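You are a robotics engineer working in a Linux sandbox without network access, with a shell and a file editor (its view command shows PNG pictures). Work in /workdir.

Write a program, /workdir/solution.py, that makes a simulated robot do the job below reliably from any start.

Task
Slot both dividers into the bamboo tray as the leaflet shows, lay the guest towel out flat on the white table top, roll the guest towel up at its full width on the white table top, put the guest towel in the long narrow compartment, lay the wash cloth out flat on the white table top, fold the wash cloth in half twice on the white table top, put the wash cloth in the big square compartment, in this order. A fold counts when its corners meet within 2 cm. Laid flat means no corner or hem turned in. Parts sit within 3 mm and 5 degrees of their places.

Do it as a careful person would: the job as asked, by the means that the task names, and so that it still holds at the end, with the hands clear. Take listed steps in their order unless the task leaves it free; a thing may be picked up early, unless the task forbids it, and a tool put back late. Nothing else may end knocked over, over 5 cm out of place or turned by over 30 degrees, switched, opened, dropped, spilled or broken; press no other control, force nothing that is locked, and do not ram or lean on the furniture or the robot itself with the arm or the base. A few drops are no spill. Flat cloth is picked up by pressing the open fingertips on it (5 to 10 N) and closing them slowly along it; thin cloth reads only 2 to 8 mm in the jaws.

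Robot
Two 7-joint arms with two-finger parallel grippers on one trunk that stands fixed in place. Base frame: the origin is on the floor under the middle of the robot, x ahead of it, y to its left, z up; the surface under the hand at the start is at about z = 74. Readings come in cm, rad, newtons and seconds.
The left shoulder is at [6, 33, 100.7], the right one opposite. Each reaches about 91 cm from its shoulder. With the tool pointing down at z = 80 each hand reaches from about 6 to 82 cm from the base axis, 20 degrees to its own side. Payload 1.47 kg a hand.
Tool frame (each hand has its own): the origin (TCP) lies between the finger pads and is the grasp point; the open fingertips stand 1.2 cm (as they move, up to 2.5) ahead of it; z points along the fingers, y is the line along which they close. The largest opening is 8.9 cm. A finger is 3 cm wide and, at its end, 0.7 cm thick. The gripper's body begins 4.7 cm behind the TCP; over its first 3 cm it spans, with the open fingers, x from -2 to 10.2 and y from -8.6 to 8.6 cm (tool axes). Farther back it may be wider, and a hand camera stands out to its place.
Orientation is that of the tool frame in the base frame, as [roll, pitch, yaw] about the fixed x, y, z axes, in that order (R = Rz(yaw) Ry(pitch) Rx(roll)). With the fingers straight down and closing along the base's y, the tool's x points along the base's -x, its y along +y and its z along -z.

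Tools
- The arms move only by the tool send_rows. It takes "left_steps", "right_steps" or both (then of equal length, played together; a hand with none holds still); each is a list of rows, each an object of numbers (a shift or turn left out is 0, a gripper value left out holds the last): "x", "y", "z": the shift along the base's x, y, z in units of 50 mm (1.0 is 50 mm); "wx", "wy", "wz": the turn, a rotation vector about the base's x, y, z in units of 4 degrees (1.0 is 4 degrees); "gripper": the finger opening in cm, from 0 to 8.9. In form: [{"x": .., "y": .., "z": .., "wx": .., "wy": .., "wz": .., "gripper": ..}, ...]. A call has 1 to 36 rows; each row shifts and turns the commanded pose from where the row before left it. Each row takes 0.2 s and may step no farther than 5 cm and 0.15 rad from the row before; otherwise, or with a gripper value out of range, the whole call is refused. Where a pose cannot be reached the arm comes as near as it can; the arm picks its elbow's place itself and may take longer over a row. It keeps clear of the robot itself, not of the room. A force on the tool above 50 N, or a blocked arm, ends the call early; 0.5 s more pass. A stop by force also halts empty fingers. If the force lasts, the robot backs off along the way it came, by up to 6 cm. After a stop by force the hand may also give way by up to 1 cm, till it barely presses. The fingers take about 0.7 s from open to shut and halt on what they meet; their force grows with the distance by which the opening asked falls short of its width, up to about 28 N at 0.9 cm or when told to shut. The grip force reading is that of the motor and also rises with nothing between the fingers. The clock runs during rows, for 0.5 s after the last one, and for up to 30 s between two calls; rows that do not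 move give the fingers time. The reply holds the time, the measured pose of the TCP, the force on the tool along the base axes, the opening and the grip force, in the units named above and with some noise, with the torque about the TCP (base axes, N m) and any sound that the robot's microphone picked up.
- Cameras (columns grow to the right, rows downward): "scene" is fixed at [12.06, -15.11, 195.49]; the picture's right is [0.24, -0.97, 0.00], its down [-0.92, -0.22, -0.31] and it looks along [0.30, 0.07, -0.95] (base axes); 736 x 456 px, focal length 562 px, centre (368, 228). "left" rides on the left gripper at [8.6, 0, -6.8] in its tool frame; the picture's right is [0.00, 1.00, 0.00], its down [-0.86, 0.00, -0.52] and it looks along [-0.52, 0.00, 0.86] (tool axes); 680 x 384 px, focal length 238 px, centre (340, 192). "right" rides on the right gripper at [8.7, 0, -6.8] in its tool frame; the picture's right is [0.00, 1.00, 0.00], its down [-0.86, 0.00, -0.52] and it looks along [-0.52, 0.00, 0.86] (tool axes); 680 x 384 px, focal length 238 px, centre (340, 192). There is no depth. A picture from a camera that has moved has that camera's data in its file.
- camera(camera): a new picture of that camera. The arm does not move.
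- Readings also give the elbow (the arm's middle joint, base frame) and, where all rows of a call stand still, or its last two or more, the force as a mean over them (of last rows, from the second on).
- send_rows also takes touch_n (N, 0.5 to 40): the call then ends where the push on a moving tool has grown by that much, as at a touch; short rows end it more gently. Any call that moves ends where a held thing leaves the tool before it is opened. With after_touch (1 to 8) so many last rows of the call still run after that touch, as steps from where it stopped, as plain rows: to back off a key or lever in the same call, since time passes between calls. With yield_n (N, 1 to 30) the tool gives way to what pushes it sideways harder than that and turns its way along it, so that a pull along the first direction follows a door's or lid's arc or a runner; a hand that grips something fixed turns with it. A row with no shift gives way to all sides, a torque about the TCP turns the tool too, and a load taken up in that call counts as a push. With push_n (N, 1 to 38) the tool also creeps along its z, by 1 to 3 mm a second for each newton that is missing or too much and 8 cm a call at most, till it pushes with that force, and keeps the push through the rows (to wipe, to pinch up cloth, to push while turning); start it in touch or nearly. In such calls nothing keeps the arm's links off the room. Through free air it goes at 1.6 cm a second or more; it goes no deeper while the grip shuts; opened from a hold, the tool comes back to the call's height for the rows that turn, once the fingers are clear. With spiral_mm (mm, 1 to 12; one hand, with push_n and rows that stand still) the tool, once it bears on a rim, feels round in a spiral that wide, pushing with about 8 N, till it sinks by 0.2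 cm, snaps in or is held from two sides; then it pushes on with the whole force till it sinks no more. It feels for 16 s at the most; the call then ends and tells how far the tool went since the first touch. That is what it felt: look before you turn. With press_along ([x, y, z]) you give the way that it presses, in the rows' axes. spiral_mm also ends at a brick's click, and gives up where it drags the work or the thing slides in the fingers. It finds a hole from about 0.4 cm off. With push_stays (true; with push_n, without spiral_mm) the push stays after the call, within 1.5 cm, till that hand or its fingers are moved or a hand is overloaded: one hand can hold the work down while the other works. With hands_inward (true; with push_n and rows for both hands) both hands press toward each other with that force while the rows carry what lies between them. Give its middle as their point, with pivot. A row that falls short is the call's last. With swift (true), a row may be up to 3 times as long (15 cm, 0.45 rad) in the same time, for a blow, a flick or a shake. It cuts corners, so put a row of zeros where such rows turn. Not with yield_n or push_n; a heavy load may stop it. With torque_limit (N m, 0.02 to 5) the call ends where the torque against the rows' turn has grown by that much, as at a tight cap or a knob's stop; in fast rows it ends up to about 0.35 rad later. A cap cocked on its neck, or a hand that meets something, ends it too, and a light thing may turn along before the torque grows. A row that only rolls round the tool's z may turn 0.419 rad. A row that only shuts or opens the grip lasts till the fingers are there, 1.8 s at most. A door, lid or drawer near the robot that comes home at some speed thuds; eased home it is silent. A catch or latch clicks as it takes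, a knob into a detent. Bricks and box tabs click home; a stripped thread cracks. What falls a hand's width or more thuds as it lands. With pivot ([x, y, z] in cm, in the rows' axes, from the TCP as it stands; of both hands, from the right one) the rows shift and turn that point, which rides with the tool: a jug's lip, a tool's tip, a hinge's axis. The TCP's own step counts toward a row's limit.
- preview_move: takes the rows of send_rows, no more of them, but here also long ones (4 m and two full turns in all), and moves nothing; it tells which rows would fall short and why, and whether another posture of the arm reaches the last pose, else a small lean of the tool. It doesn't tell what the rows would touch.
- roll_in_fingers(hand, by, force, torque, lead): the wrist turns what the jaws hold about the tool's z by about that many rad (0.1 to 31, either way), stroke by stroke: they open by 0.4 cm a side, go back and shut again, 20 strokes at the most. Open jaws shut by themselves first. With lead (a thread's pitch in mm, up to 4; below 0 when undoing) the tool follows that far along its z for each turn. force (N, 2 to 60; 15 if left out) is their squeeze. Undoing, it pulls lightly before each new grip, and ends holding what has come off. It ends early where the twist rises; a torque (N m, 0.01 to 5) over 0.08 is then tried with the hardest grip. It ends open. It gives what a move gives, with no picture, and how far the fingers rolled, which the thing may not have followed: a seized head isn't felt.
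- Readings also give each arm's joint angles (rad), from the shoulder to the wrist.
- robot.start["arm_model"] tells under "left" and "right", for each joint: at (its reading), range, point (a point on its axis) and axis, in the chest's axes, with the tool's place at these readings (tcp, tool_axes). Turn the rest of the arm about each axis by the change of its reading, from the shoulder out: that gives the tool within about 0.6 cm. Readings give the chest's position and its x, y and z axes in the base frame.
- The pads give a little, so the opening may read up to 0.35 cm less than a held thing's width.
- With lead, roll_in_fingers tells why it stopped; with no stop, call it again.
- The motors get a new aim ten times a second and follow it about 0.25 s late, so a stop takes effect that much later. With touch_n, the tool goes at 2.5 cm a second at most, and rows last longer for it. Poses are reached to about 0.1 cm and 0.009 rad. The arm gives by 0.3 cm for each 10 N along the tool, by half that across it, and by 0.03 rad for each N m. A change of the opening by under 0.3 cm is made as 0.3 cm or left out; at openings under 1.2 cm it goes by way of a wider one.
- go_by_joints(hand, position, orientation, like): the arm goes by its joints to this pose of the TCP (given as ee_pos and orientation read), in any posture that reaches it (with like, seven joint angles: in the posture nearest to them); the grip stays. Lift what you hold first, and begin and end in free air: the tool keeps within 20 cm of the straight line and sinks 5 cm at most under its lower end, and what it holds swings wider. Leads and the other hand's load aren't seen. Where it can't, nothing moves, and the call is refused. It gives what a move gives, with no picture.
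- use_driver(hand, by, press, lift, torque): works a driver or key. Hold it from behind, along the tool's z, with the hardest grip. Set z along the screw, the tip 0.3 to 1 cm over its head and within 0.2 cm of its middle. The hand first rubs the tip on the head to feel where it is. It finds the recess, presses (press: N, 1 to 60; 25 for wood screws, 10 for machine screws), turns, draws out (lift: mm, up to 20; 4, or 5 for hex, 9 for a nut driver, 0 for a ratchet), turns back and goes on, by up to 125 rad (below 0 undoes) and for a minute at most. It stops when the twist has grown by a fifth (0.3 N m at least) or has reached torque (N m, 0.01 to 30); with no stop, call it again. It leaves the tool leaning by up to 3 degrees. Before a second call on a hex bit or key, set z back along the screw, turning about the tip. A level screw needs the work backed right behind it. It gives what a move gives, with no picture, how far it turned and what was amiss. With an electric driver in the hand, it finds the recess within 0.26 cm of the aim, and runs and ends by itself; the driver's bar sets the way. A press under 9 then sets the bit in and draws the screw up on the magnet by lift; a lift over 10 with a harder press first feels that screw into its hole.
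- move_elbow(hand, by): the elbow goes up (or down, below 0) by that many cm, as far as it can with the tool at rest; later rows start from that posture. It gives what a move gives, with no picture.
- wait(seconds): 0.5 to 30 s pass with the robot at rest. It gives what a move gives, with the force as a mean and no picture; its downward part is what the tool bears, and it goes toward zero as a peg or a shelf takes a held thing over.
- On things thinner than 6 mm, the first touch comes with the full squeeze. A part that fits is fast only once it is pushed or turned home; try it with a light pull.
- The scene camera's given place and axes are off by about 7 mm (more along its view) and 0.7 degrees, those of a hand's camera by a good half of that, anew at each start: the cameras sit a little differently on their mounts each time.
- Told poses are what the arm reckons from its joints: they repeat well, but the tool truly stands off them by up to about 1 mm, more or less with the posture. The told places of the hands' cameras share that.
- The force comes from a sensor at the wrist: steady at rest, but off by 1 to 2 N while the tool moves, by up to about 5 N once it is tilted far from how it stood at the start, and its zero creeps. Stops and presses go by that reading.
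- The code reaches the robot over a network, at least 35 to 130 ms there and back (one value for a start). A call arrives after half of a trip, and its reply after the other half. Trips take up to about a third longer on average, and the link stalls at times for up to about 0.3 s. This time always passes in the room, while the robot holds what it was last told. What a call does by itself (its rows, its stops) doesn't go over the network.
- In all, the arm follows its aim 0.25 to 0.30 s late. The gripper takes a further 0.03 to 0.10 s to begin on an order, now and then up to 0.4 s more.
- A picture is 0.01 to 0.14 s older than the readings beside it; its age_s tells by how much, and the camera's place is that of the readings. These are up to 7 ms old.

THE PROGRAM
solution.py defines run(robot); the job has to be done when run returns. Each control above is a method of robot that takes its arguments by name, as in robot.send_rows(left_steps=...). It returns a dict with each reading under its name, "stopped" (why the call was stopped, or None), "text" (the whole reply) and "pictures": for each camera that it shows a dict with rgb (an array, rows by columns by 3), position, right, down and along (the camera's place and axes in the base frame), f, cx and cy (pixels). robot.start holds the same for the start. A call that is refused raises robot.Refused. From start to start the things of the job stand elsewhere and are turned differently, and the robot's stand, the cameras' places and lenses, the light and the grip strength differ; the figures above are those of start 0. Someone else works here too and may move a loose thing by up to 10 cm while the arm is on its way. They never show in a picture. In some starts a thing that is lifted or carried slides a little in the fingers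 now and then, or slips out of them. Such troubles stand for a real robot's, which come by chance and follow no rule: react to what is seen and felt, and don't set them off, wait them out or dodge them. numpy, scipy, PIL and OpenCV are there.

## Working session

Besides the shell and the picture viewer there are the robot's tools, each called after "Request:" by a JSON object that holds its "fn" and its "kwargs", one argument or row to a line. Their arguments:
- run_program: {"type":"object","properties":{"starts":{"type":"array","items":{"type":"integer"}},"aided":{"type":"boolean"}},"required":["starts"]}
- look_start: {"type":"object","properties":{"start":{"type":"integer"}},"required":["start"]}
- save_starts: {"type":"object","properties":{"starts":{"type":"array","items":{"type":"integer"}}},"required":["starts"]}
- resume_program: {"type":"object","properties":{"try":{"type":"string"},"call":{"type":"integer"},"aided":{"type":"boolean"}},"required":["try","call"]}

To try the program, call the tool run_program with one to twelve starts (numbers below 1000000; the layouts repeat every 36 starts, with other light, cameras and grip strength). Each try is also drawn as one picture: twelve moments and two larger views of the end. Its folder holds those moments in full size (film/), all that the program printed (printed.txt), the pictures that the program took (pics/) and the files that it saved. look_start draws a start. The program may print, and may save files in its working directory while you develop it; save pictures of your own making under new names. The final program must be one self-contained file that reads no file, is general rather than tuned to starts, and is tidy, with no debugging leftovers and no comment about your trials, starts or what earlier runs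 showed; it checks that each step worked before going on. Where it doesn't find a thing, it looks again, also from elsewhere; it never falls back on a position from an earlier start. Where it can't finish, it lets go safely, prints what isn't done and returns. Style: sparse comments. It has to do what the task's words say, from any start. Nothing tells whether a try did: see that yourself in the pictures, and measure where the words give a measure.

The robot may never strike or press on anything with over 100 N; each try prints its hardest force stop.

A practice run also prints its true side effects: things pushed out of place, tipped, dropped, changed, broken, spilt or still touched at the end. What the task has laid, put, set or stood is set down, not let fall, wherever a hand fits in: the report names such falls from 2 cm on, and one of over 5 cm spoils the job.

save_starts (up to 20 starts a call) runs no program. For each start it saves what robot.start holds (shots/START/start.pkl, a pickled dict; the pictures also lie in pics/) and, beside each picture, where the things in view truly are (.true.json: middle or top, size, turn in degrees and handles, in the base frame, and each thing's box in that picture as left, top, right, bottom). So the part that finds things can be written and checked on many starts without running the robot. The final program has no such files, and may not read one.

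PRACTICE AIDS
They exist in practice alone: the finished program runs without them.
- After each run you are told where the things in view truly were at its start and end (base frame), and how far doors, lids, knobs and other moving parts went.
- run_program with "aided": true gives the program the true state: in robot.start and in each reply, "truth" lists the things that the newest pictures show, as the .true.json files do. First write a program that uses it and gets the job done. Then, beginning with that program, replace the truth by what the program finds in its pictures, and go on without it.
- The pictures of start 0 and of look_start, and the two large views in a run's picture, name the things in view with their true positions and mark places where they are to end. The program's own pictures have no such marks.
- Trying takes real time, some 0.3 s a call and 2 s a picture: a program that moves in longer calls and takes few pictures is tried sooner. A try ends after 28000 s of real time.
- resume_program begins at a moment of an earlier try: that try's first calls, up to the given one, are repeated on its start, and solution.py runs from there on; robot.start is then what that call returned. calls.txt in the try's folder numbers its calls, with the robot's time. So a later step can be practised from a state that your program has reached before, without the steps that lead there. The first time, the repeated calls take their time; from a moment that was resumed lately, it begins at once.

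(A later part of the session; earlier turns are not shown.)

```bash
cd /workdir; cat src/cloth.py
```

```text
from wood import *

# ---------------------------------------------------------------- cloth, as seen

LYING = TABLE + 0.35
AHEAD, LEFTWARD = vec(1, 0), vec(0, 1)


class Corner:
    def __init__(self, index, xy, sides, runs):
        self.index, self.xy, self.sides, self.runs = index, xy, sides, runs
        self.inward = unit(sides[0] + sides[1])
        self.angle = math.acos(np.clip(sides[0] @ sides[1], -1, 1))
        self.quality = math.exp(-((self.angle - 1.45) / 0.6) ** 2) * (0.4 + 0.06 * sum(min(r, 5) for r in runs))


class Track:
    """A line on the table: s runs along it and t to its left."""

    def __init__(self, origin, u, length=0.0, breadth=0.0):
        self.origin, self.u, self.v, self.length, self.breadth = origin, u, perp(u), length, breadth

    def point(self, s, t=0.0):
        return self.origin + self.u * s + self.v * t

    def local(self, xy):
        return (xy - self.origin) @ np.array([self.u, self.v]).T

    def s_at(self, x):
        return (x - self.origin[0]) / self.u[0]


class Shape:
    """The outline of a cloth on the table."""

    STEP = 0.25

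    def __init__(self, grid, mask, z):
        self.grid, self.mask, self.z = grid, mask, z
        self.area, self.middle = grid.area(mask), grid.xy[mask].mean(0)
        ring = max(cv2.findContours(mask.astype(np.uint8), cv2.RETR_EXTERNAL, cv2.CHAIN_APPROX_NONE)[0], key=len)[:, 0]
        ring = ndimage.gaussian_filter1d(grid.xy[ring[:, 1], ring[:, 0]], 1.5, axis=0, mode="wrap")
        ring = np.vstack([ring, ring[:1]])
        s = np.r_[0, np.cumsum(np.linalg.norm(np.diff(ring, axis=0), axis=1))]
        t = np.arange(0, s[-1], self.STEP)
        self.ring = np.stack([np.interp(t, s, ring[:, k]) for k in (0, 1)], 1)
        if cv2.contourArea(self.ring.astype(np.float32), True) < 0:
            self.ring = self.ring[::-1]
        self.corners = self.find_corners()

    @classmethod
    def of(cls, view, kind, z=LYING, grid=Grid((18, -90), (108, 85), 0.2)):
        mask = view.kinds(grid.points(z)) == kind
        pieces = grid.pieces(ndimage.binary_fill_holes(grid.opened(grid.closed(mask, 1.0), 0.6)), 30)
        return cls(grid, pieces[0], z) if pieces else None

    def stretch(self, start, count):
        return self.ring[(start + np.sign(count) * np.arange(abs(count) + 1)) % len(self.ring)]

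    def find_corners(self):
        ahead, behind = (np.roll(self.ring, k, 0) - self.ring for k in (-12, 12))
        bend = (np.arctan2(behind[:, 1], behind[:, 0]) - np.arctan2(ahead[:, 1], ahead[:, 0])) % (2 * math.pi)
        corners = []
        for i in np.flatnonzero((bend < 2.3) & (bend == ndimage.minimum_filter1d(bend, 25, mode="wrap"))):
            sides, runs = [], []
            for way in (1, -1):
                line = self.stretch(i, way * 170)
                side = unit(line[14] - line[3])
                bent = [np.abs((line[3:k] - line[3]) @ perp(unit(line[k] - line[3]))).max() > 0.25 + 0.008 * k
                        for k in range(8, 170, 4)]
                sides.append(side)
                runs.append(1.0 + (bent + [True]).index(True))
            corners.append(Corner(i, self.ring[i], sides, runs))
        return corners

    def bulge(self, a, b):
        """How far the outline from corner a on to corner b strays from a straight line."""
        line = self.stretch(a.index, (b.index - a.index) % len(self.ring))
        return float(np.abs((line - a.xy) @ perp(unit(b.xy - a.xy))).max())

    def core(self):
        return self.grid.xy[self.mask][self.depth()[self.mask].argmax()]

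    def track(self, about):
        """The middle line of the rectangle that fits it best, running roughly along `about`."""
        yaw = self.grid.rectangle(self.mask)[3]
        axes = Track(self.middle, heading(angle(about) + wrap(yaw - angle(about), math.pi / 2)))
        low, high = np.percentile(axes.local(self.ring), (6, 94), axis=0)
        return Track(axes.point(low[0], (low[1] + high[1]) / 2), axes.u, *(high - low))

    def ends(self, track, t):
        """Where it begins and ends along the track at this side offset."""
        s, side = track.local(self.ring).T
        s = s[np.abs(side - t) < max(1.5, np.abs(side - t).min() + 0.3)]
        middle = (s.min() + s.max()) / 2
        return float(np.median(s[s <= middle])), float(np.median(s[s >= middle]))

    def far_edge(self, track, sides):
        """Where the straight line that most of its far edge follows meets these side offsets."""
        s, side = track.local(self.ring).T
        ts = [t for t in np.arange(min(sides), max(sides), 0.7) if np.abs(side - t).min() < 0.5]
        slope, offset = stats.siegelslopes([s[np.abs(side - t) < 0.5].max() for t in ts], ts)
        return [offset + slope * t for t in sides]

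    def steps(self, view):
        """Where the shading shows the edge of a layer."""
        light = cv2.GaussianBlur(sample(view.light, project(view.pic, self.grid.points(self.z))), (0, 0), 1)
        return np.hypot(*np.gradient(light, self.grid.step)) > 0.13

    def depth(self):
        return ndimage.distance_transform_edt(self.mask) * self.grid.step

    def smooth(self, view):
        return self.grid.area(self.steps(view) & (self.depth() > 2)) < 3

    def top_face(self, view):
        """The largest part of it that no edge of a layer crosses."""
        pieces = self.grid.pieces(self.grid.opened(self.mask & ~self.steps(view), 2.0), 30)
        return Shape(self.grid, ndimage.binary_fill_holes(pieces[0]), self.z) if pieces else None

    def gaps(self, track):
        """How far the outline stays from each corner of its rectangle."""
        return [np.linalg.norm(self.ring - track.point(s, t * track.breadth), axis=1).min()
                for s in (0, track.length) for t in (-0.5, 0.5)]


# ---------------------------------------------------------------- cloth, as handled

class Pinch:
    """Where the jaws close on a cloth, and the line along which they do."""

    def __init__(self, xy, across, corner=None, tilt=0.0):
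        self.xy, self.across, self.corner, self.lean = xy, across, corner, across * tilt


Hold = collections.namedtuple("Hold", "score lean hem pinches yaws")


class Cloth:
    def __init__(self, bench, kind, size, name):
        self.b, self.kind, self.size, self.name = bench, kind, size, name
        self.place = self.view = self.line = None
        self.yaws, self.twist = {}, 2.6

    @property
    def home(self):
        return vec(self.b.front + 13, self.b.lane + 16)

    # -- looking

    def outline(self, view):
        return Shape.of(view, self.kind, LYING, Grid((self.b.near - 0.5, -90), (108, 85), 0.2))

    def look(self):
        b = self.b
        for _ in range(4):
            if self.place is None:
                self.place = self.search()
            if self.place[0] < b.front + 25 and self.place[1] < b.lane + 25:
                hand, other, yaw = "right", "left", 1.4
            else:
                hand, other, yaw = "left", "right", 0.0
            P = b.aimed(hand, self.place, yaw)
            b.travel({hand: P, other: b.rest_pose(other)}, 92)
            b.unwind(hand, P)
            b.unwind("left", b.pose("left"))
            self.view = b.look(hand, P)
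            shape = self.outline(self.view)
            if shape and norm(shape.middle - self.place) < 8:
                self.place = shape.middle
                return shape
            self.place = shape.middle if shape else None
        raise Failed(f"the {self.name} was lost from sight")

    def corners(self, shape):
        return [corner for corner in shape.corners if corner.xy[0] > self.b.near + 0.6]

    def search(self):
        for hand, other in (HANDS, HANDS[::-1]):
            self.b.rest(other)
            for view in self.b.overviews(hand):
                shape = self.outline(view)
                if shape:
                    return shape.middle
        raise Failed(f"the {self.name} was not found")

    # -- fingertips

    def tip(self, hand):
        p, R = self.b.tool(hand)
        return p + R[:, 2] * tip_reach(self.b.grip[hand])

    def reaching(self, hand, tip, yaw, lean=(0, 0), grip=0, way=None, most=1.5):
        """The pose with the fingertips at `tip`, leaning along `way` as far as the reach demands."""
        b = self.b
        away = unit((tip - b.arms[hand].shoulder)[:2])
        way = away if way is None else way * np.sign(way @ away)
        poses = []
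        for extra in np.arange(0, most, 0.03):
            tilt = np.asarray(lean) + way * extra
            poses.append(pose(tip - down(yaw, tilt)[:, 2] * tip_reach(grip), yaw, tilt, grip))
            if b.slack(hand, poses[-1]) > 1.2:
                break
        return max(poses, key=lambda P: b.slack(hand, P))

    def pinch_pose(self, hand, pinch, yaw, height=0.0, grip=6.0):
        return self.reaching(hand, at(pinch.xy, TABLE + height), yaw, pinch.lean, grip, perp(pinch.across), 0.9)

    def pinch(self, pinches, yaws, grip=6.0, hover=5.0, shift=(0, 0), push=6):
        """Down till the fingertips touch, and shut them along the cloth while the hand moves by `shift`."""
        b = self.b
        above = {h: self.pinch_pose(h, p, yaws[h], hover, grip) for h, p in pinches.items()}
        b.travel(above, 90)
        if any(norm(b.pose(h)[:3] - P[:3]) > 1.5 for h, P in above.items()):
            self.twist = max(self.twist - 0.4, 1.8)
            return False
        for hand, pinch in pinches.items():
            b.move({hand: self.pinch_pose(hand, pinch, yaws[hand], -0.5, grip)}, touch_n=push / 2)
        if max(self.tip(h)[2] for h in pinches) > TABLE + hover - 1.5:
            return False
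        closing = [{"gripper": float(g), "x": shift[0] / 30, "y": shift[1] / 30} for g in np.linspace(grip, 0, 7)[1:]]
        stop = b.send({h: [{"gripper": grip}] * 2 + closing + [{}] for h in pinches}, push_n=push)
        self.yaws = dict(yaws)
        return self.holding(*pinches) and "force" not in (stop or "") and max(map(b.width, pinches)) < grip - 1.5

    def holding(self, *hands):
        return all(self.b.width(h) > 0.12 for h in hands)

    def release(self, hands, opening=5.0):
        b = self.b
        b.go({h: b.letting_go(h, opening) for h in hands}, 14)

    def stroke(self, track, spots, stations, speed, sideways=True):
        """Take the fingertips through stations (s, height, lean, opening), each hand offset by its (s, t)."""
        way, most = (track.v, 0.5) if sideways else (None, 1.0)
        self.b.go({h: [self.reaching(h, at(track.point(s + ds, t), TABLE + z), self.yaws[h], track.u * lean, grip, way, most)
                       for s, z, lean, grip in stations] for h, (ds, t) in spots.items()}, speed)

    def check_hold(self, *hands):
        if not self.holding(*hands):
            raise Slipped(self.name)

    def let_go(self, track, spots, s, z, lean, opening):
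        """Open a little and draw the fingers out from under the layer they held."""
        out = -np.sign(lean)
        self.stroke(track, spots, [(s, z, lean, opening)] * 2 + [(s + 2.2 * out, z + 0.6, lean, opening)], 6)
        self.stroke(track, spots, [(s + 3.5 * out, z + 2, lean / 2, opening), (s + 3 * out, 8, 0, 3)], 12)

    def outward(self, track, spots):
        """Yaws that close the jaws along the track, with the cameras away from each other."""
        return {h: self.b.yaw(h, track.point(*spot), angle(track.v * spot[1]) if len(spots) > 1 else angle(track.v),
                              2 * math.pi / (3 - len(spots))) for h, spot in spots.items()}

    def scoop(self, shape, track, sides, bite, tilt):
        """One finger holds the cloth `bite` from its edge while the other sweeps the edge up against it."""
        edges = {h: shape.ends(track, t)[0] for h, t in sides.items()}
        room = min(track.point(edges[h], t)[0] for h, t in sides.items()) - self.b.near
        grip = bite + (np.clip(room - 1.4, 0.6, 1.5) if track.u[0] > 0.7 else 1.5)
        spots = {h: (edges[h] + bite - grip / 2, t) for h, t in sides.items()}
        pinches = {h: Pinch(track.point(*spot), track.u, tilt=tilt) for h, spot in spots.items()}
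        if not self.pinch(pinches, self.outward(track, spots), grip, shift=(track.u * grip / 2).tolist()):
            raise Missed(self.name)
        return np.mean([s for s, _ in spots.values()]) + grip / 2

    def unhand(self, track, spots, s, z, lean, opening=4.0, way=((2.5, 1.5), (4, 5))):
        """Let a scooped edge fall forward: the upper finger opens, then the lower one slides out from under it."""
        def jaws(ds, dz, gap):
            return s + ds - gap / 2 * math.cos(lean), z + dz - gap / 2 * math.sin(lean), lean, gap

        rise = max(0.8 + lean * 2, 0)
        self.stroke(track, spots, [jaws(0, 0, 1.3), jaws(0, rise, opening), jaws(0, rise, opening)], 4)
        self.stroke(track, spots, [jaws(ds, dz, opening) for ds, dz in way] + [(s + 2, 9, 0, opening)], 8)

    def slide(self, shape, goal, swing=0.0):
        """Draw the heap across the table with the left hand, turning it by `swing`."""
        b = self.b
        spot = shape.core()
        yaw = b.bearing("left", spot) + 0.2
        if self.pinch({"left": Pinch(spot, perp(heading(yaw)))}, {"left": yaw}):
            end = goal + (turn(UP * swing) @ at(spot - shape.middle, 0))[:2]
            b.go({"left": [self.reaching("left", at(spot + (end - spot) * t, TABLE + 1.5), yaw + swing * t)
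                           for t in np.linspace(0, 1, 6)]}, 12)
            self.place = goal
        self.release(["left"])

    def shake_out(self, shape, layered):
        """Hang it from one hand, by its top layer or by a corner, and lay it out across the lane."""
        b = self.b
        b.rest("right")
        corner = max(self.corners(shape), key=lambda c: c.quality - 0.02 * norm(c.xy - self.home), default=None)
        if layered or not corner:
            pinch, grip, push = Pinch(shape.core(), perp(heading(shape.grid.rectangle(shape.mask)[3]))), 3.5, 3
        else:
            pinch, grip, push = Pinch(corner.xy + corner.inward * 2, corner.inward), 6.0, 6
        yaw = b.yaw("left", pinch.xy, angle(perp(pinch.across)), math.pi)
        if not self.pinch({"left": pinch}, {"left": yaw}, grip, 8, push=push):
            raise Slipped(self.name)
        height, end = 0.95 * norm(self.size), vec(b.front + 8, b.lane + 4)
        way = [at(pinch.xy, 8), at(self.home, height * 0.6), at(end + LEFTWARD * 0.85 * height, height),
               at(end + LEFTWARD * 0.5 * height, 0.5 * height), at(end + LEFTWARD * 5, 4), at(end, 1.5)]
        b.go({"left": [self.reaching("left", p + UP * TABLE, yaw) for p in way]}, 14)
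        self.release(["left"])
        self.place = end + LEFTWARD * 0.4 * height

    def retrieve(self, shape):
        """Lift the cloth out of the tray, or from beside it, and bring it to the lane."""
        b = self.b
        b.rest("left")
        view = b.look_down("right", shape.middle, 36)
        if not b.track_tray(view):
            b.refind_tray()
        shape = Shape.of(view, self.kind, TABLE + 2.5) or shape
        depth, spots = shape.depth()[shape.mask], shape.grid.xy[shape.mask]
        x, y = ((spots - b.tray.p[:2]) @ b.tray.R[:2, :2]).T
        walls = (np.abs(np.abs(x) - TRAY[0] / 2), np.abs(x - CROSS[0]), np.abs(np.abs(y) - TRAY[1] / 2) - 2,
                 np.where(x > CROSS[0], np.abs(y - CROSS[1]) - 2, 9))
        spot = spots[np.argmax(np.minimum(depth + 1, np.min(walls, 0)))]
        yaw = b.yaw("right", spot, b.tray.yaw, math.pi)
        if self.pinch({"right": Pinch(spot, perp(heading(yaw)))}, {"right": yaw}, 5.0, 10):
            high = [at(spot, TABLE + 32), vec(b.front + 20, b.lane + 12, TABLE + 32)]
            b.go({"right": [b.within_reach("right", self.reaching("right", p, yaw)) for p in high]}, 14)
        self.set_down()

    def in_lane(self, kind):
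        """Whether the last look showed any of that material in the lane."""
        b = self.b
        grid = Grid((b.front, b.lane), (b.front + 42, min(b.lane + 30, b.left - 24)), 0.5)
        return grid.area(self.view.kinds(grid.points(LYING)) == kind) > 12

    def park(self):
        """Out of the lane, lengthwise along the table's left edge."""
        b = self.b
        self.place = None
        for _ in range(4):
            shape = self.look()
            if shape.ring[:, 1].min() > min(b.lane + 33, b.left - 23) and shape.ring[:, 0].min() > b.near + 24:
                return
            _, length, breadth, yaw = shape.grid.rectangle(shape.mask)
            try:
                side = np.clip(b.lane + 33 + breadth, b.left - 1.5, b.left + 2.5) - breadth / 2
                self.slide(shape, vec(min(b.near + 50, 80), min(side, b.lane + 50)), wrap(-yaw, math.pi))
            except (Slipped, Blocked):
                self.set_down()

    # -- laying flat

    def grips(self, shape, avoid):
        """Ways to take the cloth by two corners, the most promising first."""
        b, options = self.b, []
        for first, second in itertools.permutations(self.corners(shape), 2):
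            span = norm(second.xy - first.xy)
            if not 13 < span < self.size[1] + 2.5:
                continue
            along, bulge = unit(second.xy - first.xy), shape.bulge(first, second)
            hem = (bulge < 0.8 and abs(span - self.size[0] + 0.4) < 1.4
                   and all(abs(c.angle - 1.62) < 0.22 for c in (first, second)))
            score = first.quality + second.quality + 0.01 * span + hem
            if bulge < 1.5 and span > 0.8 * self.size[0]:
                inward = perp(along)
                pinches = [Pinch(c.xy + inward * 1.5 + along * s * 2.0, inward, c) for c, s in ((first, 1), (second, -1))]
                score += 0.4 + 0.6 * (abs(span - self.size[0]) < 3)
            else:
                pinches = [Pinch(c.xy + c.inward * 2.0, c.inward, c) for c in (first, second)]
            score -= sum(0.35 * (norm(c.xy - xy) < 5) for c in (first, second) for xy in avoid)
            score -= sum(self.crowded(p.xy, 4.5) for p in pinches)
            for order in (pinches, pinches[::-1]):
                swing = wrap(math.pi / 2 - angle(order[0].xy - order[1].xy))
                if abs(swing) > 1.65:
                    continue
                cost, yaws = self.stance(order, swing)
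                pair = {h: Pinch(p.xy, perp(heading(yaws[h])), p.corner) for h, p in zip(HANDS, order)}
                poses = {h: self.pinch_pose(h, p, yaws[h], 5) for h, p in pair.items()}
                lean = max(norm(P[4:6]) + (b.slack(h, P) < 0.5) for h, P in poses.items())
                if cost < 3:
                    options.append(Hold(score - cost - 0.15 * abs(swing) - lean - 0.5 * (lean > 0.5), lean, hem, pair, yaws))
        return sorted(options, key=lambda o: -o.score)

    def stance(self, pinches, swing):
        """Yaws that close along the pinches' lines as nearly as the wrists and the other hand allow, and their cost."""
        b, choices = self.b, []
        for hand, pinch, other in zip(HANDS, pinches, pinches[::-1]):
            choices.append([])
            for side, skew in itertools.product((1, -1), (0, 0.35, -0.35, 0.7, -0.7)):
                yaw = b.yaw(hand, pinch.xy, angle(pinch.across) + side * math.pi / 2 + skew)
                if max(abs(yaw - b.bearing(hand, pinch.xy)), abs(yaw + swing - b.bearing(hand, vec(50, 15)))) < self.twist:
                    choices[-1].append((0.6 * skew ** 2 + 0.05 * (1 + heading(yaw) @ unit(other.xy - pinch.xy)), yaw))
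        for (cost, left), (more, right) in sorted(itertools.product(*choices), key=lambda c: c[0][0] + c[1][0]):
            if b.clearance([p.xy for p in pinches], (left, right)) > 0.5:
                return cost + more, {"left": left, "right": right}
        return math.inf, {h: 0.0 for h in HANDS}

    def foreign(self, xy):
        """Which of these places show something other than this cloth or the bare table."""
        return np.isin(self.view.kinds(np.insert(xy, 2, LYING, -1)), (*WOOD, GREEN + YELLOW - self.kind))

    def crowded(self, xy, radius):
        return self.foreign(xy + np.array([heading(a) * radius for a in np.arange(0, 6.2, 0.2)])).mean() > 0.1

    def take(self, pinches, yaws):
        if not self.pinch(pinches, yaws):
            return False
        self.line = math.pi / 2 + wrap(angle(self.tip("left") - self.tip("right")) - math.pi / 2)
        self.b.go({h: self.reaching(h, self.tip(h) + UP * 4, yaws[h]) for h in HANDS}, 10)
        return self.holding(*HANDS)

    def span(self):
        return norm((self.tip("left") - self.tip("right"))[:2])

    def carry(self, stations, span=None, speed=16):
        """Move both held corners, side by side, so that the point between them passes these (x, y, height)."""
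        state = vec(*(self.tip("left") + self.tip("right")) / 2, self.span(), self.line)
        paths = {h: [] for h in HANDS}
        for x, y, z in stations:
            goal = vec(x, y, TABLE + z, span or state[3], math.pi / 2)
            count = int(max(norm((goal - state)[:3]) / 6, abs(goal[4] - state[4]) / 0.25)) + 1
            for s in np.linspace(state, goal, count + 1)[1:]:
                for hand, side in zip(HANDS, (0.5, -0.5)):
                    tip = s[:3] + at(heading(s[4]), 0) * side * s[3]
                    paths[hand].append(self.reaching(hand, tip, self.yaws[hand] + s[4] - self.line))
            state = goal
        self.yaws = {h: yaw + math.pi / 2 - self.line for h, yaw in self.yaws.items()}
        self.line = math.pi / 2
        self.b.go(paths, speed)

    def pull_taut(self, most):
        b = self.b
        out = at(unit((self.tip("left") - self.tip("right"))[:2]), 0) * max(most - self.span(), 0.2) / 2
        b.move({"left": moved(b.pose("left"), *out), "right": moved(b.pose("right"), *-out)}, 5, touch_n=3)
        self.check_hold(*HANDS)
        return self.span() - 0.4

    def lay(self, span, toward):
        """Let the hanging cloth touch down and draw it out along the lane."""
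        b = self.b
        y = b.lane + max(span + 4, self.size[0]) / 2
        drop = min(self.size.prod() / (span + 4), self.size[1]) - 4
        start, end = (b.front + drop + 8, max(b.front + 3, b.near + 7.3)) if toward else (b.front - 6, b.front + drop + 2)
        self.carry([(start, y, drop + 1)], span)
        self.carry([(end + (6 if toward else -6), y, 4), (end, y, 1.0 if toward else 1.5)], span, 12)
        self.place = vec(b.front + drop / 2 + 2, y)

    def set_down(self):
        """Lower whatever is still held onto the lane, let go and draw back."""
        b = self.b
        for hand in sorted(HANDS, key=b.width):
            tip, yaw = self.tip(hand), b.pose(hand)[3]
            try:
                if b.grip[hand] < 5 and self.holding(hand) and tip[2] > TABLE + 6:
                    self.place = vec(b.front + 17, b.lane + 15)
                    over, end = at(self.place + AHEAD * 5, tip[2]), at(self.place - AHEAD * 4, TABLE + 1.5)
                    b.go({hand: [self.reaching(hand, p, yaw, grip=b.grip[hand]) for p in (over, (over + end) / 2, end)]}, 12)
            except (Slipped, Blocked):
                pass
            b.withdraw(hand, max(b.width(hand) + 1, 5))

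    def is_flat(self, shape):
        track = shape.track(AHEAD)
        scale = vec(track.breadth, track.length) / self.size
        return (shape.area > 0.96 * self.size.prod() and max(shape.gaps(track)) < 1.4
                and scale.min() > 0.968 * max(scale.max(), 1))

    def well_placed(self, shape):
        b, track = self.b, shape.track(AHEAD)
        return (abs(track.u[1]) < 0.22 and shape.ring[:, 0].min() > b.near + 1.8 and track.origin[0] < b.front + 10
                and abs(shape.middle[1] - b.lane - 15) < 6
                and self.foreign(shape.ring + (shape.ring - shape.middle) * 0.06).mean() < 0.01)

    def spread(self, hold, toward):
        """Lift the cloth by two corners, pull it taut and lay it down. Returns where the corners were let go."""
        home = self.home
        if not self.take(hold.pinches, hold.yaws):
            raise Slipped(self.name)
        if self.size[0] == self.size[1] and not hold.hem:
            self.carry([(*home, 3)])
            self.place = home
            if self.pull_taut(self.size[1] + 2) > self.size[1]:
                self.carry([(*home, 1)])
                return self.drop()
        self.carry([(*home + vec(0, 3), self.size[1])])
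        self.lay(self.pull_taut(norm(self.size) + 2), toward)
        return self.drop()

    def drop(self):
        places = [self.tip(h)[:2] for h in HANDS]
        self.release(HANDS)
        return places

    def flatten(self, other=None, layered=False):
        """Lay it down by one end and then by the other until it lies flat in the lane."""
        b = self.b
        toward, avoid, best, stale, slides = False, [], 0, 0, 0
        for _ in range(30):
            shape = self.look()
            b.widen_lane(self.view, 2.5)
            flat, share = self.is_flat(shape), shape.area / self.size.prod()
            if flat and self.well_placed(shape):
                return shape
            if other and self.in_lane(other.kind):
                other.park()
                shape = self.look()
            stale, best = (0, share) if share > best + 0.06 else (stale + 1, best)
            holds, tried, avoid = self.grips(shape, [] if flat else avoid), avoid, []
            if share > 0.9 and shape.track(AHEAD).breadth > self.size[0] + 6:
                holds = [hold for hold in holds if hold.hem]
            awkward = not holds or holds[0].lean > 0.5
            slides = slides + 1 if awkward and norm(shape.middle - self.home) > 6 and slides < 2 else 0
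            try:
                if shape.middle[1] < b.lane - 4:
                    self.retrieve(shape)
                elif slides:
                    self.slide(shape, self.home)
                elif awkward or layered and share < 0.6 or stale > (2 if share < 0.6 else 6):
                    by_top, layered, best = layered or stale > 2 and share < 0.3, False, 0
                    self.shake_out(shape, by_top)
                else:
                    toward, layered = holds[0].hem and (flat or not toward), False
                    avoid = tried + [p.xy for p in holds[0].pinches.values()]
                    avoid = self.spread(holds[0], toward)
            except (Slipped, Blocked):
                self.set_down()
        raise Failed(f"the {self.name} does not lie flat")

    # -- putting away

    def over_tray(self, hover):
        """With the cloth in the right hand, go to `hover()` and see where the tray is now."""
        b = self.b
        for _ in range(3):
            b.go({"right": b.within_reach("right", hover())}, 16)
            b.send({"right": [{}]})
            self.check_hold("right")
            if b.track_tray(b.see("right")):
                return
            b.refind_tray()
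        raise Failed("the tray was lost from sight")

    def in_tray(self, middle, size, height):
        """The cloth's extent along the tray's axes if it lies within that compartment."""
        b = self.b
        self.place = b.tray.point(middle)[:2]
        self.view = b.look_down("right", self.place, 32)
        b.track_tray(self.view)
        shape = Shape.of(self.view, self.kind, FLOOR + height)
        if shape:
            local = (shape.ring - b.tray.point(middle)[:2]) @ b.tray.R[:2, :2]
            if np.all(np.abs(local) < size / 2 + 0.7):
                return np.ptp(np.percentile(local, (4, 96), axis=0), axis=0)
        return None

    def attempt(self, step, shape, *args):
        """Do a step, and again from a fresh look if its pinch missed and left the cloth as it was."""
        before = shape.track(AHEAD)
        for _ in range(3):
            try:
                return step(shape, *args)
            except Missed:
                self.set_down()
            self.look()
            shape = Shape.of(self.view, self.kind, shape.z)
            after = shape.track(before.u)
            change = max(abs(after.length - before.length), abs(after.breadth - before.breadth))
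            if change > 1 or abs(after.u[1]) > 0.4 or shape.middle[1] < self.b.lane:
                break
        raise Slipped(self.name)

    def run(self, other=None):
        for attempt in range(6):
            shape = self.flatten(other, attempt > 0)
            try:
                shape = self.shape_up(shape)
                if shape and self.attempt(self.stow, shape):
                    return
            except (Slipped, Blocked):
                self.set_down()
        raise Failed(f"the {self.name} is not in its compartment as it should be")
```

```bash
cd /workdir; cat src/towel.py src/bench.py
```

```text
from cloth import *

# ---------------------------------------------------------------- the guest towel

SPREAD = {"left": 8.0, "right": -8.0}
ABREAST = {h: (0, t) for h, t in SPREAD.items()}
NARROW = vec(-10.05, 0, 0), vec(9.5, 33.0)


class Towel(Cloth):
    def __init__(self, bench):
        super().__init__(bench, GREEN, vec(27.6, 39.6), "guest towel")

    def nearest(self, track, margin, least):
        """The s along the track that keeps `margin` from the table's edge and is at least at x = `least`."""
        return track.s_at(max(self.b.near + margin + 14 * abs(track.u[1]), least))

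    def turn_hem(self, shape):
        """The first turn: the near hem over onto the towel."""
        track = shape.track(AHEAD)
        begin = self.scoop(shape, track, SPREAD, 3.0, 0.1)
        s = min(self.nearest(track, 2.5, 37), begin - 1)
        end = (s + 10.3, 1.7, -0.6)
        self.stroke(track, ABREAST, [(begin, 0.8, 0, 0), (s + 1, 0.8, 0, 0)], 10)
        self.stroke(track, ABREAST, [(s + 3.1, 2.5, 0, 0), (s + 5.8, 3.6, -0.3, 0), (s + 8.5, 3.2, -0.6, 0), (*end, 0)], 8)
        self.let_go(track, ABREAST, *end, 1.5)
        self.place = track.point(s + 22)

    def flip(self, shape):
        """Take the fold and bring it over the hem, which makes the core of the roll."""
        track, lean, thick, opening = shape.track(AHEAD), 0.44, 0.8, 4.0
        raised = Shape.of(self.view, self.kind, TABLE + 0.95)
        spots = {h: (raised.ends(track, t)[0], t) for h, t in SPREAD.items()}

        def jaws(s, z, gap, grip):
            return s + gap / 2 * math.cos(lean), z + gap / 2 * math.sin(lean), lean, grip

        self.hover(track, spots, 0.2, opening)
        stations = [jaws(s, z, opening, opening) for s, z in ((-1.5, 5), (-1, 0.4), (-0.1, 0.4))]
        for grip in np.linspace(opening, 0, 9)[1:]:
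            gap = max(grip, thick)
            stations.append(jaws((opening - gap) * 0.3 - 0.1, 0.4, gap, grip))
        self.stroke(track, spots, stations + stations[-1:] * 2, 15)
        if not self.holding(*HANDS):
            raise Missed(self.name)
        pivot = min(self.nearest(track, 2.5, np.clip(40 - self.b.lane / 2, 34, 38)), 3)
        end = (pivot + 5.3, 1.6, -0.6)
        self.stroke(track, ABREAST, [(pivot - 0.9, 1.5, 0.17, 0), (pivot - 0.9, 4.0, 0.1, 0), (pivot, 5.6, -0.26, 0),
                                     (pivot + 3.4, 4.4, -0.5, 0), (*end, 0)], 8)
        self.let_go(track, ABREAST, *end, thick + 0.6)
        self.place = track.point(pivot + track.length / 2 - 3)

    def hover(self, track, spots, lean, opening):
        self.yaws = self.outward(track, spots)
        self.b.travel({h: self.reaching(h, at(track.point(*spot), TABLE + 9), self.yaws[h], track.u * lean, opening)
                       for h, spot in spots.items()}, 88)

    def wrap_tail(self, shape, width, height):
        """Bring the tail from the far side over the roll."""
        back, bite, r = shape.track(-AHEAD), 3.2, height / 2 + 0.3
        sides = {"left": -10.5, "right": 10.5}
        begin = self.scoop(shape, back, sides, bite, 0.08)
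        far = back.length - width + r
        free, arc = far - begin + 0.4, []
        for a in np.linspace(0.35, math.pi, 9):
            s, z = vec(far, r) - vec(math.sin(a), math.cos(a)) * r + vec(-math.cos(a), 0.8 * math.sin(a)) * max(free - r * a, 0)
            arc.append(vec(s, z + 0.6, -0.3 * (a / math.pi) ** 2, 0))
        beyond = arc[-1][0] - back.length
        arc.append(vec(arc[-1][0] - np.clip(0.25 * (beyond - 3), 0, 1), max(arc[-1][1] - 0.6 * max(beyond - 3, 0), 1.6), -0.3, 0))
        shift = min(self.nearest(back, 4.5, 38) - arc[-1][0], 0)
        stations = [(begin, 1.2, 0, 0), (begin + shift, 1.2, 0, 0)] + [p + vec(shift, 0, 0, 0) for p in arc]
        spots = {h: (0, t) for h, t in sides.items()}
        self.stroke(back, spots, stations, 10, sideways=False)
        self.check_hold(*HANDS)
        self.unhand(back, spots, *stations[-1][:3], 3.5)
        self.place = back.point(back.length + shift + max(beyond + bite, 0) / 2 - width / 2)

    def tuck_tail(self, track, width, grip, hanging):
        """Lift the roll and set it down on the tail, which then trails on the far side again."""
        raised = Shape.of(self.view, self.kind, TABLE + 1.8)
        spots = {h: (raised.ends(track, t)[1] - width / 2, t) for h, t in SPREAD.items()}
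        middle = np.mean([s for s, _ in spots.values()])
        tail, opening, end = max(middle - width / 2, 0), min(width + 2, OPEN), self.nearest(track, 6.5, 42)
        lean, height = np.clip(0.2 * (4.0 - tail), -0.4, 0.3), max(tail, hanging) + 6
        self.hover(track, spots, 0, opening)
        self.stroke(track, spots, [(0, 0.8, 0, g) for g in (*np.linspace(opening, grip, 6), grip, grip)], 12)
        self.stroke(track, ABREAST, [(middle, 3, 0, grip), (end + height + 1, height, 0.3, grip), (end + 5, 2.2, 0.4, grip),
                                     (end + 1, 1.7, max(lean, 0), grip), (end, 1.4, lean, grip)], 10)
        self.stroke(track, ABREAST, [(end, 1.4, lean, grip + 1.5), (end, 1.5, 0.7 * lean, width), (end, 1.5, 0.7 * lean, width),
                                     (end - 2.5 * lean, 8, 0, width)], 8)
        self.place = track.point(end + max(tail - 5, 0) / 2)

    def progress(self, least, most):
        """Its outline and its track, if it is still square and as long as expected."""
        shape = self.look()
        track = shape.track(AHEAD)
        if (abs(track.breadth - self.size[0] - 0.7) > 2.2 or not least < track.length < most or abs(track.u[1]) > 0.4
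                or shape.area < 0.78 * track.length * track.breadth):
            raise Slipped(self.name)
        return shape, track

    def shape_up(self, shape):
        """Roll it up: make a core, then wind the rest round it half a turn at a time."""
        self.turn_hem(shape)
        shape, track = self.progress(28, 37)
        self.attempt(self.flip, shape)
        shape, track = self.progress(22, track.length - 2.5)
        for width, height, grip in ((5.5, 2.4, 1.8), (5.8, 3.6, 2.2), (6.5, 4.2, 2.4)):
            hanging = track.length - 11
            self.attempt(self.wrap_tail, shape, width, height)
            shape, track = self.progress(5, track.length - 1.5)
            self.tuck_tail(track, width + 0.5, grip, hanging)
            shape, track = self.progress(5, track.length + 3.5)
            if track.length < 12.2:
                return Shape.of(self.view, self.kind, TABLE + 2.3)
        return None

    def stow(self, shape):
        """Carry the roll by its middle and lower it slantwise, so that the tail's end is swept under it."""
        b, track = self.b, shape.track(AHEAD)
        near, far = shape.ends(track, 0)
        middle = track.point(near + min((far - near) / 2, 3.8))
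        yaw = b.yaw("right", middle, angle(track.v), math.pi)

        def around(z, grip):
            return self.reaching("right", at(middle, TABLE + z), yaw, grip=grip, way=track.v)

        def over(s, z, grip=2.8):
            goal = b.tray.point(NARROW[0])[:2]
            turned = b.yaw("right", goal, b.tray.yaw + math.pi / 2, math.pi)
            u = heading(angle(track.u) + turned - yaw)
            return self.reaching("right", at(goal + u * s, FLOOR + z), turned, grip=grip, way=perp(u))

        b.travel({"right": around(7, OPEN)}, 90)
        if b.move({"right": around(0.6, OPEN)}, touch_n=5):
            b.go({"right": around(7, OPEN)}, 10)
            raise Missed(self.name)
        b.go({"right": [around(0.5, grip) for grip in (7.5, 6, 4.5, 2.8, 2.8)]}, 10)
        b.go({"right": b.within_reach("right", moved(b.pose("right"), dz=18))}, 10)
        self.over_tray(lambda: over(3, 18))
        b.go({"right": [over(3, 18), over(3, 7.5)]}, 10)
        b.move({"right": [over(1.8, 4.6), over(-0.8, 1.6), over(0, 0.8)]}, touch_n=8)
        P = b.pose("right")
        b.go({"right": [moved(P, grip=4.2), moved(P, grip=5.5), moved(P, grip=5.5), moved(P, dz=10, grip=5.5)]}, 8)
        extent = self.in_tray(*NARROW, 3.0)
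        return extent is not None and extent[1] > 24
from sight import *

# ---------------------------------------------------------------- looking and travelling

EYE = vec(8.65, 0, -6.8)
GAZE = 0.54  # the lean at which a hand's camera looks straight down
REST = {"left": vec(28, 60, 106), "right": vec(28, -62, 106)}


def eye_pose(eye, yaw, tilt=0.0, grip=OPEN):
    """The pose that has the camera at `eye`, looking down and `tilt` toward `yaw`."""
    lean = heading(yaw) * (GAZE + tilt)
    return pose(eye - down(yaw, lean) @ EYE, yaw, lean, grip)


def frame(P):
    return P[:3], down(P[3], P[4:6])


def backed(P, by, grip=None):
    return moved(P, *(frame(P)[1][:, 2] * -by), grip=grip)


class Bench(Rig):
    """The arms with their cameras, and what is known of the table."""

    def __init__(self, robot):
        super().__init__(robot)
        self.white, self.mount = {}, {h: np.zeros(6) for h in HANDS}
        self.tray = self.near = self.left = self.front = self.lane = None

    def laden(self, hand):
        return self.width(hand) > 0.12 and self.grip[hand] < max(2.9, self.width(hand) - 0.12)

    def slack(self, hand, P):
        return self.arms[hand].slack(*frame(P))

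    def wrist(self, hand, P):
        return P[:3] - frame(P)[1][:, 2] * self.arms[hand].along

    def twist(self, hand, P):
        return abs(P[3] - self.bearing(hand, P))

    def yaw(self, hand, p, a, period=2 * math.pi):
        """The heading `a`, give or take whole periods, that turns the wrist least."""
        middle = self.bearing(hand, p)
        return middle + wrap(a - middle, period)

    def clearance(self, places, yaws):
        """The gap between two upright hands at these places, and between their wrists and forearms."""
        grippers, arms = [], []
        for hand, xy, yaw in zip(HANDS, places, yaws):
            ahead, back = heading(yaw), unit(self.arms[hand].shoulder[:2] - xy)
            grippers.append([xy + ahead * x + perp(ahead) * y for x, y in ((0, -5.5), (0, 0), (0, 5.5), (8, -2.5), (8, 2.5))])
            arms.append([xy + back * x for x in (0, 7.6, 15, 22)])
        return min(distance.cdist(*grippers).min() - 7.0, distance.cdist(*arms).min() - 12.5)

    def within_reach(self, hand, P, margin=1.5):
        P = P.copy()
        while self.slack(hand, P) < margin:
            P[:2] += unit(self.arms[hand].shoulder[:2] - P[:2]) * 0.5
        while self.wrist(hand, P)[0] < 15 and norm(self.wrist(hand, P) - self.arms[hand].shoulder) < 26:
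            P[0] += 0.5
        return P

    def settle(self, paths):
        for _ in range(2):
            if any(norm(self.pose(h)[:3] - P[:3]) + 16 * norm(self.pose(h)[3:6] - P[3:6]) > 0.06
                   for h, P in paths.items()):
                self.go(paths, 8)

    def travel(self, goals, height=90, speed=24):
        """Up to `height` if lower, across, and down to the goals."""
        paths = {}
        for hand, goal in goals.items():
            here = self.pose(hand)
            paths[hand] = [self.within_reach(hand, moved(P, dz=max(height - P[2], 0)), 0.3) for P in (here, goal)] + [goal]
        self.go(paths, speed)

    def unwind(self, hand, P):
        """Go to the high pose P by the joints if the elbow has wandered from above the arm's line."""
        q = self.now[hand + "_joint angles"]
        side = -1 if hand == "left" else 1
        bearing = angle(P[:2] - self.arms[hand].shoulder[:2])
        if abs(q[2]) < 0.8 and abs(q[0] - side * bearing) < 1.1 and abs(q[4]) < 1.5:
            return
        here = self.pose(hand)
        self.go({hand: self.within_reach(hand, moved(here, dz=max(103 - here[2], 0)))})
        try:
            self.take(self.robot.go_by_joints(
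                hand=hand, position=P[:3].tolist(), orientation=Rotation.from_matrix(frame(P)[1]).as_euler("xyz").tolist(),
                like=[side * bearing, 0.0, 0.0, 1.8, 0.0, 1.5, float(side * (bearing - P[3]))]))
        except self.robot.Refused:
            pass

    def rest_pose(self, hand):
        return pose(REST[hand], self.bearing(hand, REST[hand]))

    def rest(self, *hands):
        goals = {h: self.rest_pose(h) for h in hands if norm(self.pose(h)[:3] - REST[h]) > 1}
        if goals:
            self.travel(goals, 96)

    def letting_go(self, hand, opening):
        """The way to open the jaws and draw them back."""
        P = self.pose(hand)
        clear = backed(P, 7, opening)
        clear[4] = min(clear[4], max(clear[0] - 45, 0) / 30)
        return [moved(P, grip=g) for g in (max(opening / 2, P[6]), opening, opening)] + [self.within_reach(hand, clear, 0.3)]

    def withdraw(self, hand, opening):
        """Let go and go to rest, with the elbow raised if the arm is in its own way."""
        for _ in range(3):
            try:
                if self.pose(hand)[2] < 96 or self.laden(hand):
                    self.go({hand: self.letting_go(hand, min(opening, OPEN))}, 12)
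                return self.rest(hand)
            except Slipped:
                pass
            except Blocked:
                self.take(self.robot.move_elbow(hand=hand, by=10))
        raise Failed(f"the {hand} arm is stuck")

    def put_down(self, hand):
        """Set down whatever the hand still holds where it is, and take the hand clear."""
        try:
            if self.laden(hand):
                self.move({hand: moved(self.pose(hand), dz=TABLE + 2 - self.pose(hand)[2])}, touch_n=4)
        except Slipped:
            pass
        self.withdraw(hand, self.width(hand) + 2.5)

    def finish(self):
        for hand in HANDS:
            try:
                self.put_down(hand)
            except (Failed, self.robot.Refused):
                print(f"The {hand} hand could not be taken clear.")

    def see(self, hand):
        pic = self.picture(hand)
        if hand not in self.white:
            self.white[hand] = white_of(pic)
        return View(pic, self.white[hand], self.mount[hand])

    def look(self, hand, P, height=92):
        P = moved(P, grip=self.grip[hand]) if self.laden(hand) else P
        self.travel({hand: self.within_reach(hand, P)}, height)
        self.send({hand: [{}]})
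        return self.see(hand)

    def look_down(self, hand, xy, height=34, yaw=None):
        """A view from nearly straight above `xy`, clear of the fingers."""
        yaw = self.bearing(hand, xy) if yaw is None else yaw
        return self.look(hand, eye_pose(at(xy - heading(yaw) * 0.2 * height, TABLE + height), yaw))

    def aimed(self, hand, xy, yaw, height=46):
        """A pose whose camera has all round `xy` in sight, from as nearly above it as the arm reaches."""
        eye = at(xy - heading(yaw) * 6, TABLE + height)
        while True:
            P = eye_pose(eye, yaw, math.atan2((xy - eye[:2]) @ heading(yaw) - 8, height))
            if self.slack(hand, P) > 1.5:
                return self.within_reach(hand, P)
            eye[:2] += unit(self.arms[hand].shoulder[:2] - eye[:2])

    def overviews(self, hand):
        """Wide views of the table, one after another, for as long as they are wanted."""
        side = 1 if hand == "left" else -1
        for x, y, tilt in ((42, 30, 0.2), (34, 45, 0.2), (55, 10, 0.2), (40, 20, -0.1)):
            P = eye_pose(vec(x, side * y, 125), 0, tilt)
            self.unwind(hand, P)
            yield self.look(hand, P, 104)

    def survey(self):
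        self.travel({h: eye_pose(vec(42, y, 125), 0, 0.2) for h, y in zip(HANDS, (30, -30))}, 108)
        for view in self.overviews("left"):
            self.near, self.left = table_edges(view)
            if self.near and self.left:
                break
        else:
            raise Failed("the table's edges were not found")
        self.find_tray()
        self.rest("left")
        self.calibrate()

    def find_tray(self):
        for view in self.overviews("right"):
            self.tray = find_tray(view)
            if self.tray:
                return view
        raise Failed("the tray was not found")

    def calibrate(self):
        """Find how each camera sits on its hand, and the tray's exact place, from views all round the tray."""
        for _ in range(3):
            middle, bearing = self.tray.p[:2], self.bearing("right", self.tray.p)
            views = [self.look("right", pose(at(middle + heading(bearing + a) * 5.5, z), bearing + a))
                     for a, z in ((-2.1, 106), (-0.3, 93), (2.1, 104))]
            views.append(self.look_down("right", middle, 42))
            tray, share, mount = fit(self.tray, views, WOOD, SLIDING, (16, 8, 4, 2, 2), np.zeros(6))
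            tray = right_way_tray(tray, views)
            if tray and share > 0.75:
                self.tray, self.mount["right"] = tray, mount
                return
            self.find_tray()
        raise Failed("the tray could not be measured")

    def track_tray(self, view):
        """Bring the tray's place up to date. False if the view does not show it clearly."""
        tray, share, _ = fit(self.tray, [view], WOOD, SLIDING + vec(0, 0, 0.1, 0.003, 0.003, 0), (10, 5, 2))
        if share > 0.84:
            self.tray = Box.standing(TRAY, tray.p, tray.yaw)
        return share > 0.84

    def refind_tray(self):
        """Look for the tray afresh, wherever it has been moved to."""
        old, view = self.tray, self.look_down("right", self.tray.p[:2], 48)
        self.tray = find_tray(view)
        if not self.tray:
            view = self.find_tray()
        self.tray = self.tray if abs(wrap(self.tray.yaw - old.yaw)) < math.pi / 2 else self.tray.reversed()
        self.track_tray(view)

    def find_lane(self):
        """The free strip of the table that both hands reach best: its near end and its right side."""
        self.rest("right")
        self.front, self.lane = max(self.near + 3.5, 37), -13.0
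        self.widen_lane(next(self.overviews("left")), 0)

    def widen_lane(self, view, least):
        """Keep the lane clear of the rack and the tray, if they stand in it by more than `least`."""
        kinds = view.kinds(WHOLE.points(TABLE + 1))
        cloth = ndimage.binary_dilation(WHOLE.opened(kinds >= GREEN, 1.5), WHOLE.disc(4))
        x, y = WHOLE.xy[..., 0], WHOLE.xy[..., 1]
        wood = np.isin(kinds, WOOD) & ~cloth & (x > self.near) & (x < self.front + 48) & (y < self.left - 40)
        wood = np.any(WHOLE.pieces(wood, 4) + [wood & False], 0)
        lane = np.max((y + np.where(x < self.front + 20, 6.0, 3.5))[wood], initial=self.lane)
        if lane > self.lane + least:
            self.lane = lane
```

```bash
cd /workdir; cat src/core.py
```

```text
import collections
import itertools
import math
import re

import cv2
import numpy as np
from scipy import ndimage, stats
from scipy.spatial import distance
from scipy.spatial.transform import Rotation

HANDS = ("left", "right")
UP = np.array([0.0, 0.0, 1.0])
OPEN = 8.9


class Failed(Exception):
    pass


class Slipped(Exception):
    pass


class Missed(Slipped):
    pass


class Blocked(Exception):
    pass


# ---------------------------------------------------------------- geometry

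def vec(*v):
    return np.array(v, float)


def unit(v):
    v = np.asarray(v, float)
    return v / max(np.linalg.norm(v), 1e-9)


def norm(v):
    return float(np.linalg.norm(v))


def heading(a):
    return vec(math.cos(a), math.sin(a))


def angle(v):
    return math.atan2(v[1], v[0])


def perp(v):
    return vec(-v[1], v[0])


def wrap(a, period=2 * math.pi):
    return (a + period / 2) % period - period / 2


def at(xy, z):
    return vec(xy[0], xy[1], z)


def turn(rotvec):
    return Rotation.from_rotvec(rotvec).as_matrix()


def rotvec(R):
    return Rotation.from_matrix(R).as_rotvec()


def down(yaw, lean=None):
    """Fingers down, camera toward `yaw`; `lean` tips the fingers that way by its length in rad."""
    c, s = math.cos(yaw), math.sin(yaw)
    R = np.array([[c, s, 0], [s, -c, 0], [0, 0, -1.0]])
    return R if lean is None else turn(vec(lean[1], -lean[0], 0)) @ R


def split(R):
    """The (yaw, lean) that `down` turns into R."""
    z = R[:, 2]
    lean = unit(z[:2]) * math.acos(np.clip(-z[2], -1, 1))
    return angle((turn(vec(-lean[1], lean[0], 0)) @ R)[:, 0]), lean


def project(pic, pts):
    d = np.asarray(pts, float) - pic["position"]
    depth = np.maximum(d @ pic["along"], 1e-3)
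    return np.stack([pic["cx"] + pic["f"] * (d @ pic["right"]) / depth,
                     pic["cy"] + pic["f"] * (d @ pic["down"]) / depth], -1) - 0.5


def rays(pic, px):
    px = np.asarray(px, float) + 0.5
    return (pic["along"] + (px[..., :1] - pic["cx"]) / pic["f"] * pic["right"]
            + (px[..., 1:] - pic["cy"]) / pic["f"] * pic["down"])


def on_plane(pic, px, z):
    d = rays(pic, px)
    return pic["position"] + d * ((z - pic["position"][2]) / np.minimum(d[..., 2:], -1e-3))


# ---------------------------------------------------------------- arms

def axis_turn(a, q):
    K = np.array([[0, -a[2], a[1]], [a[2], 0, -a[0]], [-a[1], a[0], 0]])
    return np.eye(3) + math.sin(q) * K + (1 - math.cos(q)) * K @ K


class Kinematics:
    def __init__(self, model, chest):
        self.q0 = np.array(model["at"])
        self.low, self.high = np.array(model["range"]).T
        self.points = np.array(model["point"]) + chest
        self.axes = np.array([unit(a) for a in model["axis"]])
        self.tcp = np.array(model["tcp"]) + chest
        self.tool = Rotation.from_matrix(np.array(model["tool_axes"]).T).as_matrix()
        self.shoulder = self.points[0]
        wrist = self.points[5]
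        self.arm = norm(self.points[3] - self.shoulder) + norm(wrist - self.points[3])
        offset = self.tcp - wrist
        self.along = float(offset @ self.tool[:, 2])
        self.aside = math.sqrt(max(norm(offset) ** 2 - self.along ** 2, 0))

    def forward(self, q):
        R, t, points, axes = np.eye(3), np.zeros(3), [], []
        for p, a, dq in zip(self.points, self.axes, q - self.q0):
            points.append(R @ p + t)
            axes.append(R @ a)
            step = axis_turn(a, dq)
            t = t + R @ (p - step @ p)
            R = R @ step
        return R @ self.tcp + t, R @ self.tool, np.array(points), np.array(axes)

    def slack(self, p, R):
        """How much farther the arm could stretch at this pose."""
        v = p - R[:, 2] * self.along - self.shoulder
        axial = float(v @ R[:, 2])
        radial = math.sqrt(max(v @ v - axial ** 2, 0))
        return self.arm - math.hypot(axial, radial - self.aside)


class Rig:
    """Both arms. A pose is [x, y, z, yaw, lean x, lean y, opening]."""

    def __init__(self, robot):
        self.robot = robot
        self.now = robot.start
        chest = np.array(self.now["chest position"])
        self.arms = {h: Kinematics(self.now["arm_model"][h], chest) for h in HANDS}
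        self.grip = {h: min(self.now[h + "_grip_width"], OPEN) for h in HANDS}
        self.short_row = None

    def tool(self, hand):
        return (np.array(self.now[hand + "_ee_pos"], float),
                Rotation.from_euler("xyz", self.now[hand + "_orientation"]).as_matrix())

    def bearing(self, hand, p):
        """The yaw at which the last joint stands near its middle."""
        return angle(np.asarray(p)[:2] - self.arms[hand].shoulder[:2]) + (0.2 if hand == "right" else -0.2)

    def pose(self, hand):
        p, R = self.tool(hand)
        yaw, lean = split(R)
        q7 = self.now[hand + "_joint angles"][6]
        guess = self.bearing(hand, p) + (q7 if hand == "left" else -q7)
        return vec(*p, guess + wrap(yaw - guess), *lean, self.grip[hand])

    def width(self, hand):
        return self.now[hand + "_grip_width"]

    def force(self, hand):
        return np.array(self.now[hand + "_force"], float)

    def take(self, reply):
        self.now = {**self.now, **reply}
        return reply

    def rows(self, paths, speed):
        last = {h: self.pose(h) for h in paths}
        rows, legs = {h: [] for h in paths}, []
        for k in range(len(next(iter(paths.values())))):
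            count = 1
            for h in paths:
                d = paths[h][k] - last[h]
                count = max(count, norm(d[:3]) / min(speed * 0.2, 4.9),
                            (abs(d[3]) + norm(d[4:6])) / min(0.145, 0.03 + speed * 0.012))
            count = math.ceil(count - 1e-6)
            legs += [k] * count
            for h in paths:
                a, b = last[h], np.asarray(paths[h][k], float)
                for i in range(count):
                    u, v = a + (b - a) * i / count, a + (b - a) * (i + 1) / count
                    w = rotvec(down(v[3], v[4:6]) @ down(u[3], u[4:6]).T) / math.radians(4)
                    d = (v - u)[:3] / 5
                    rows[h].append(dict(zip(("x", "y", "z", "wx", "wy", "wz", "gripper"),
                                            map(float, (*d, *w, np.clip(v[6], 0, OPEN))))))
                last[h] = b
        return rows, legs

    def send(self, rows, **options):
        for k in range(0, len(next(iter(rows.values()))), 36):
            reply = self.take(self.robot.send_rows(**{h + "_steps": r[k:k + 36] for h, r in rows.items()}, **options))
            for h, r in rows.items():
                for row in r[k:k + 36]:
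                    self.grip[h] = row.get("gripper", self.grip[h])
            if "left the tool" in (reply["stopped"] or ""):
                raise Slipped(reply["stopped"])
            short = re.search(r"out of reach[^:]*: row (\d+)", reply["text"])
            if reply["stopped"] or short:
                self.short_row = k + int(short[1]) - 1 if short else None
                return reply["stopped"] or "out of reach"
        return None

    def move(self, paths, speed=22, **options):
        return self.send(self.rows({h: np.atleast_2d(p) for h, p in paths.items()}, speed)[0], **options)

    def go(self, paths, speed=24):
        """A move that should meet nothing. A waypoint out of reach is passed as nearly as may be."""
        paths = {h: np.atleast_2d(p) for h, p in paths.items()}
        while len(next(iter(paths.values()))):
            rows, legs = self.rows(paths, speed)
            stop = self.send(rows)
            if not stop:
                return
            if "out of reach" not in stop:
                raise Blocked(stop)
            paths = {h: p[legs[self.short_row] + 1:] for h, p in paths.items()}

    def feel(self, hand):
        """Force and torque on the tool at rest."""
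        self.send({hand: [{}, {}]})
        return self.force(hand), np.array(self.now[hand + "_wrist_torque"], float)

    def picture(self, camera):
        return self.take(self.robot.camera(camera=camera))["pictures"][camera]


def tip_reach(opening):
    """How far the fingertips stand ahead of the TCP."""
    return float(np.interp(opening, [0, 2, 3, 4.5, 6, 7.5, OPEN], [2.5, 2.55, 2.5, 2.36, 2.1, 1.73, 1.23]))


def pose(p, yaw, lean=(0, 0), grip=OPEN):
    return vec(*p, yaw, *lean, grip)


def moved(P, dx=0.0, dy=0.0, dz=0.0, grip=None):
    Q = P + vec(dx, dy, dz, 0, 0, 0, 0)
    if grip is not None:
        Q[6] = grip
    return Q
```

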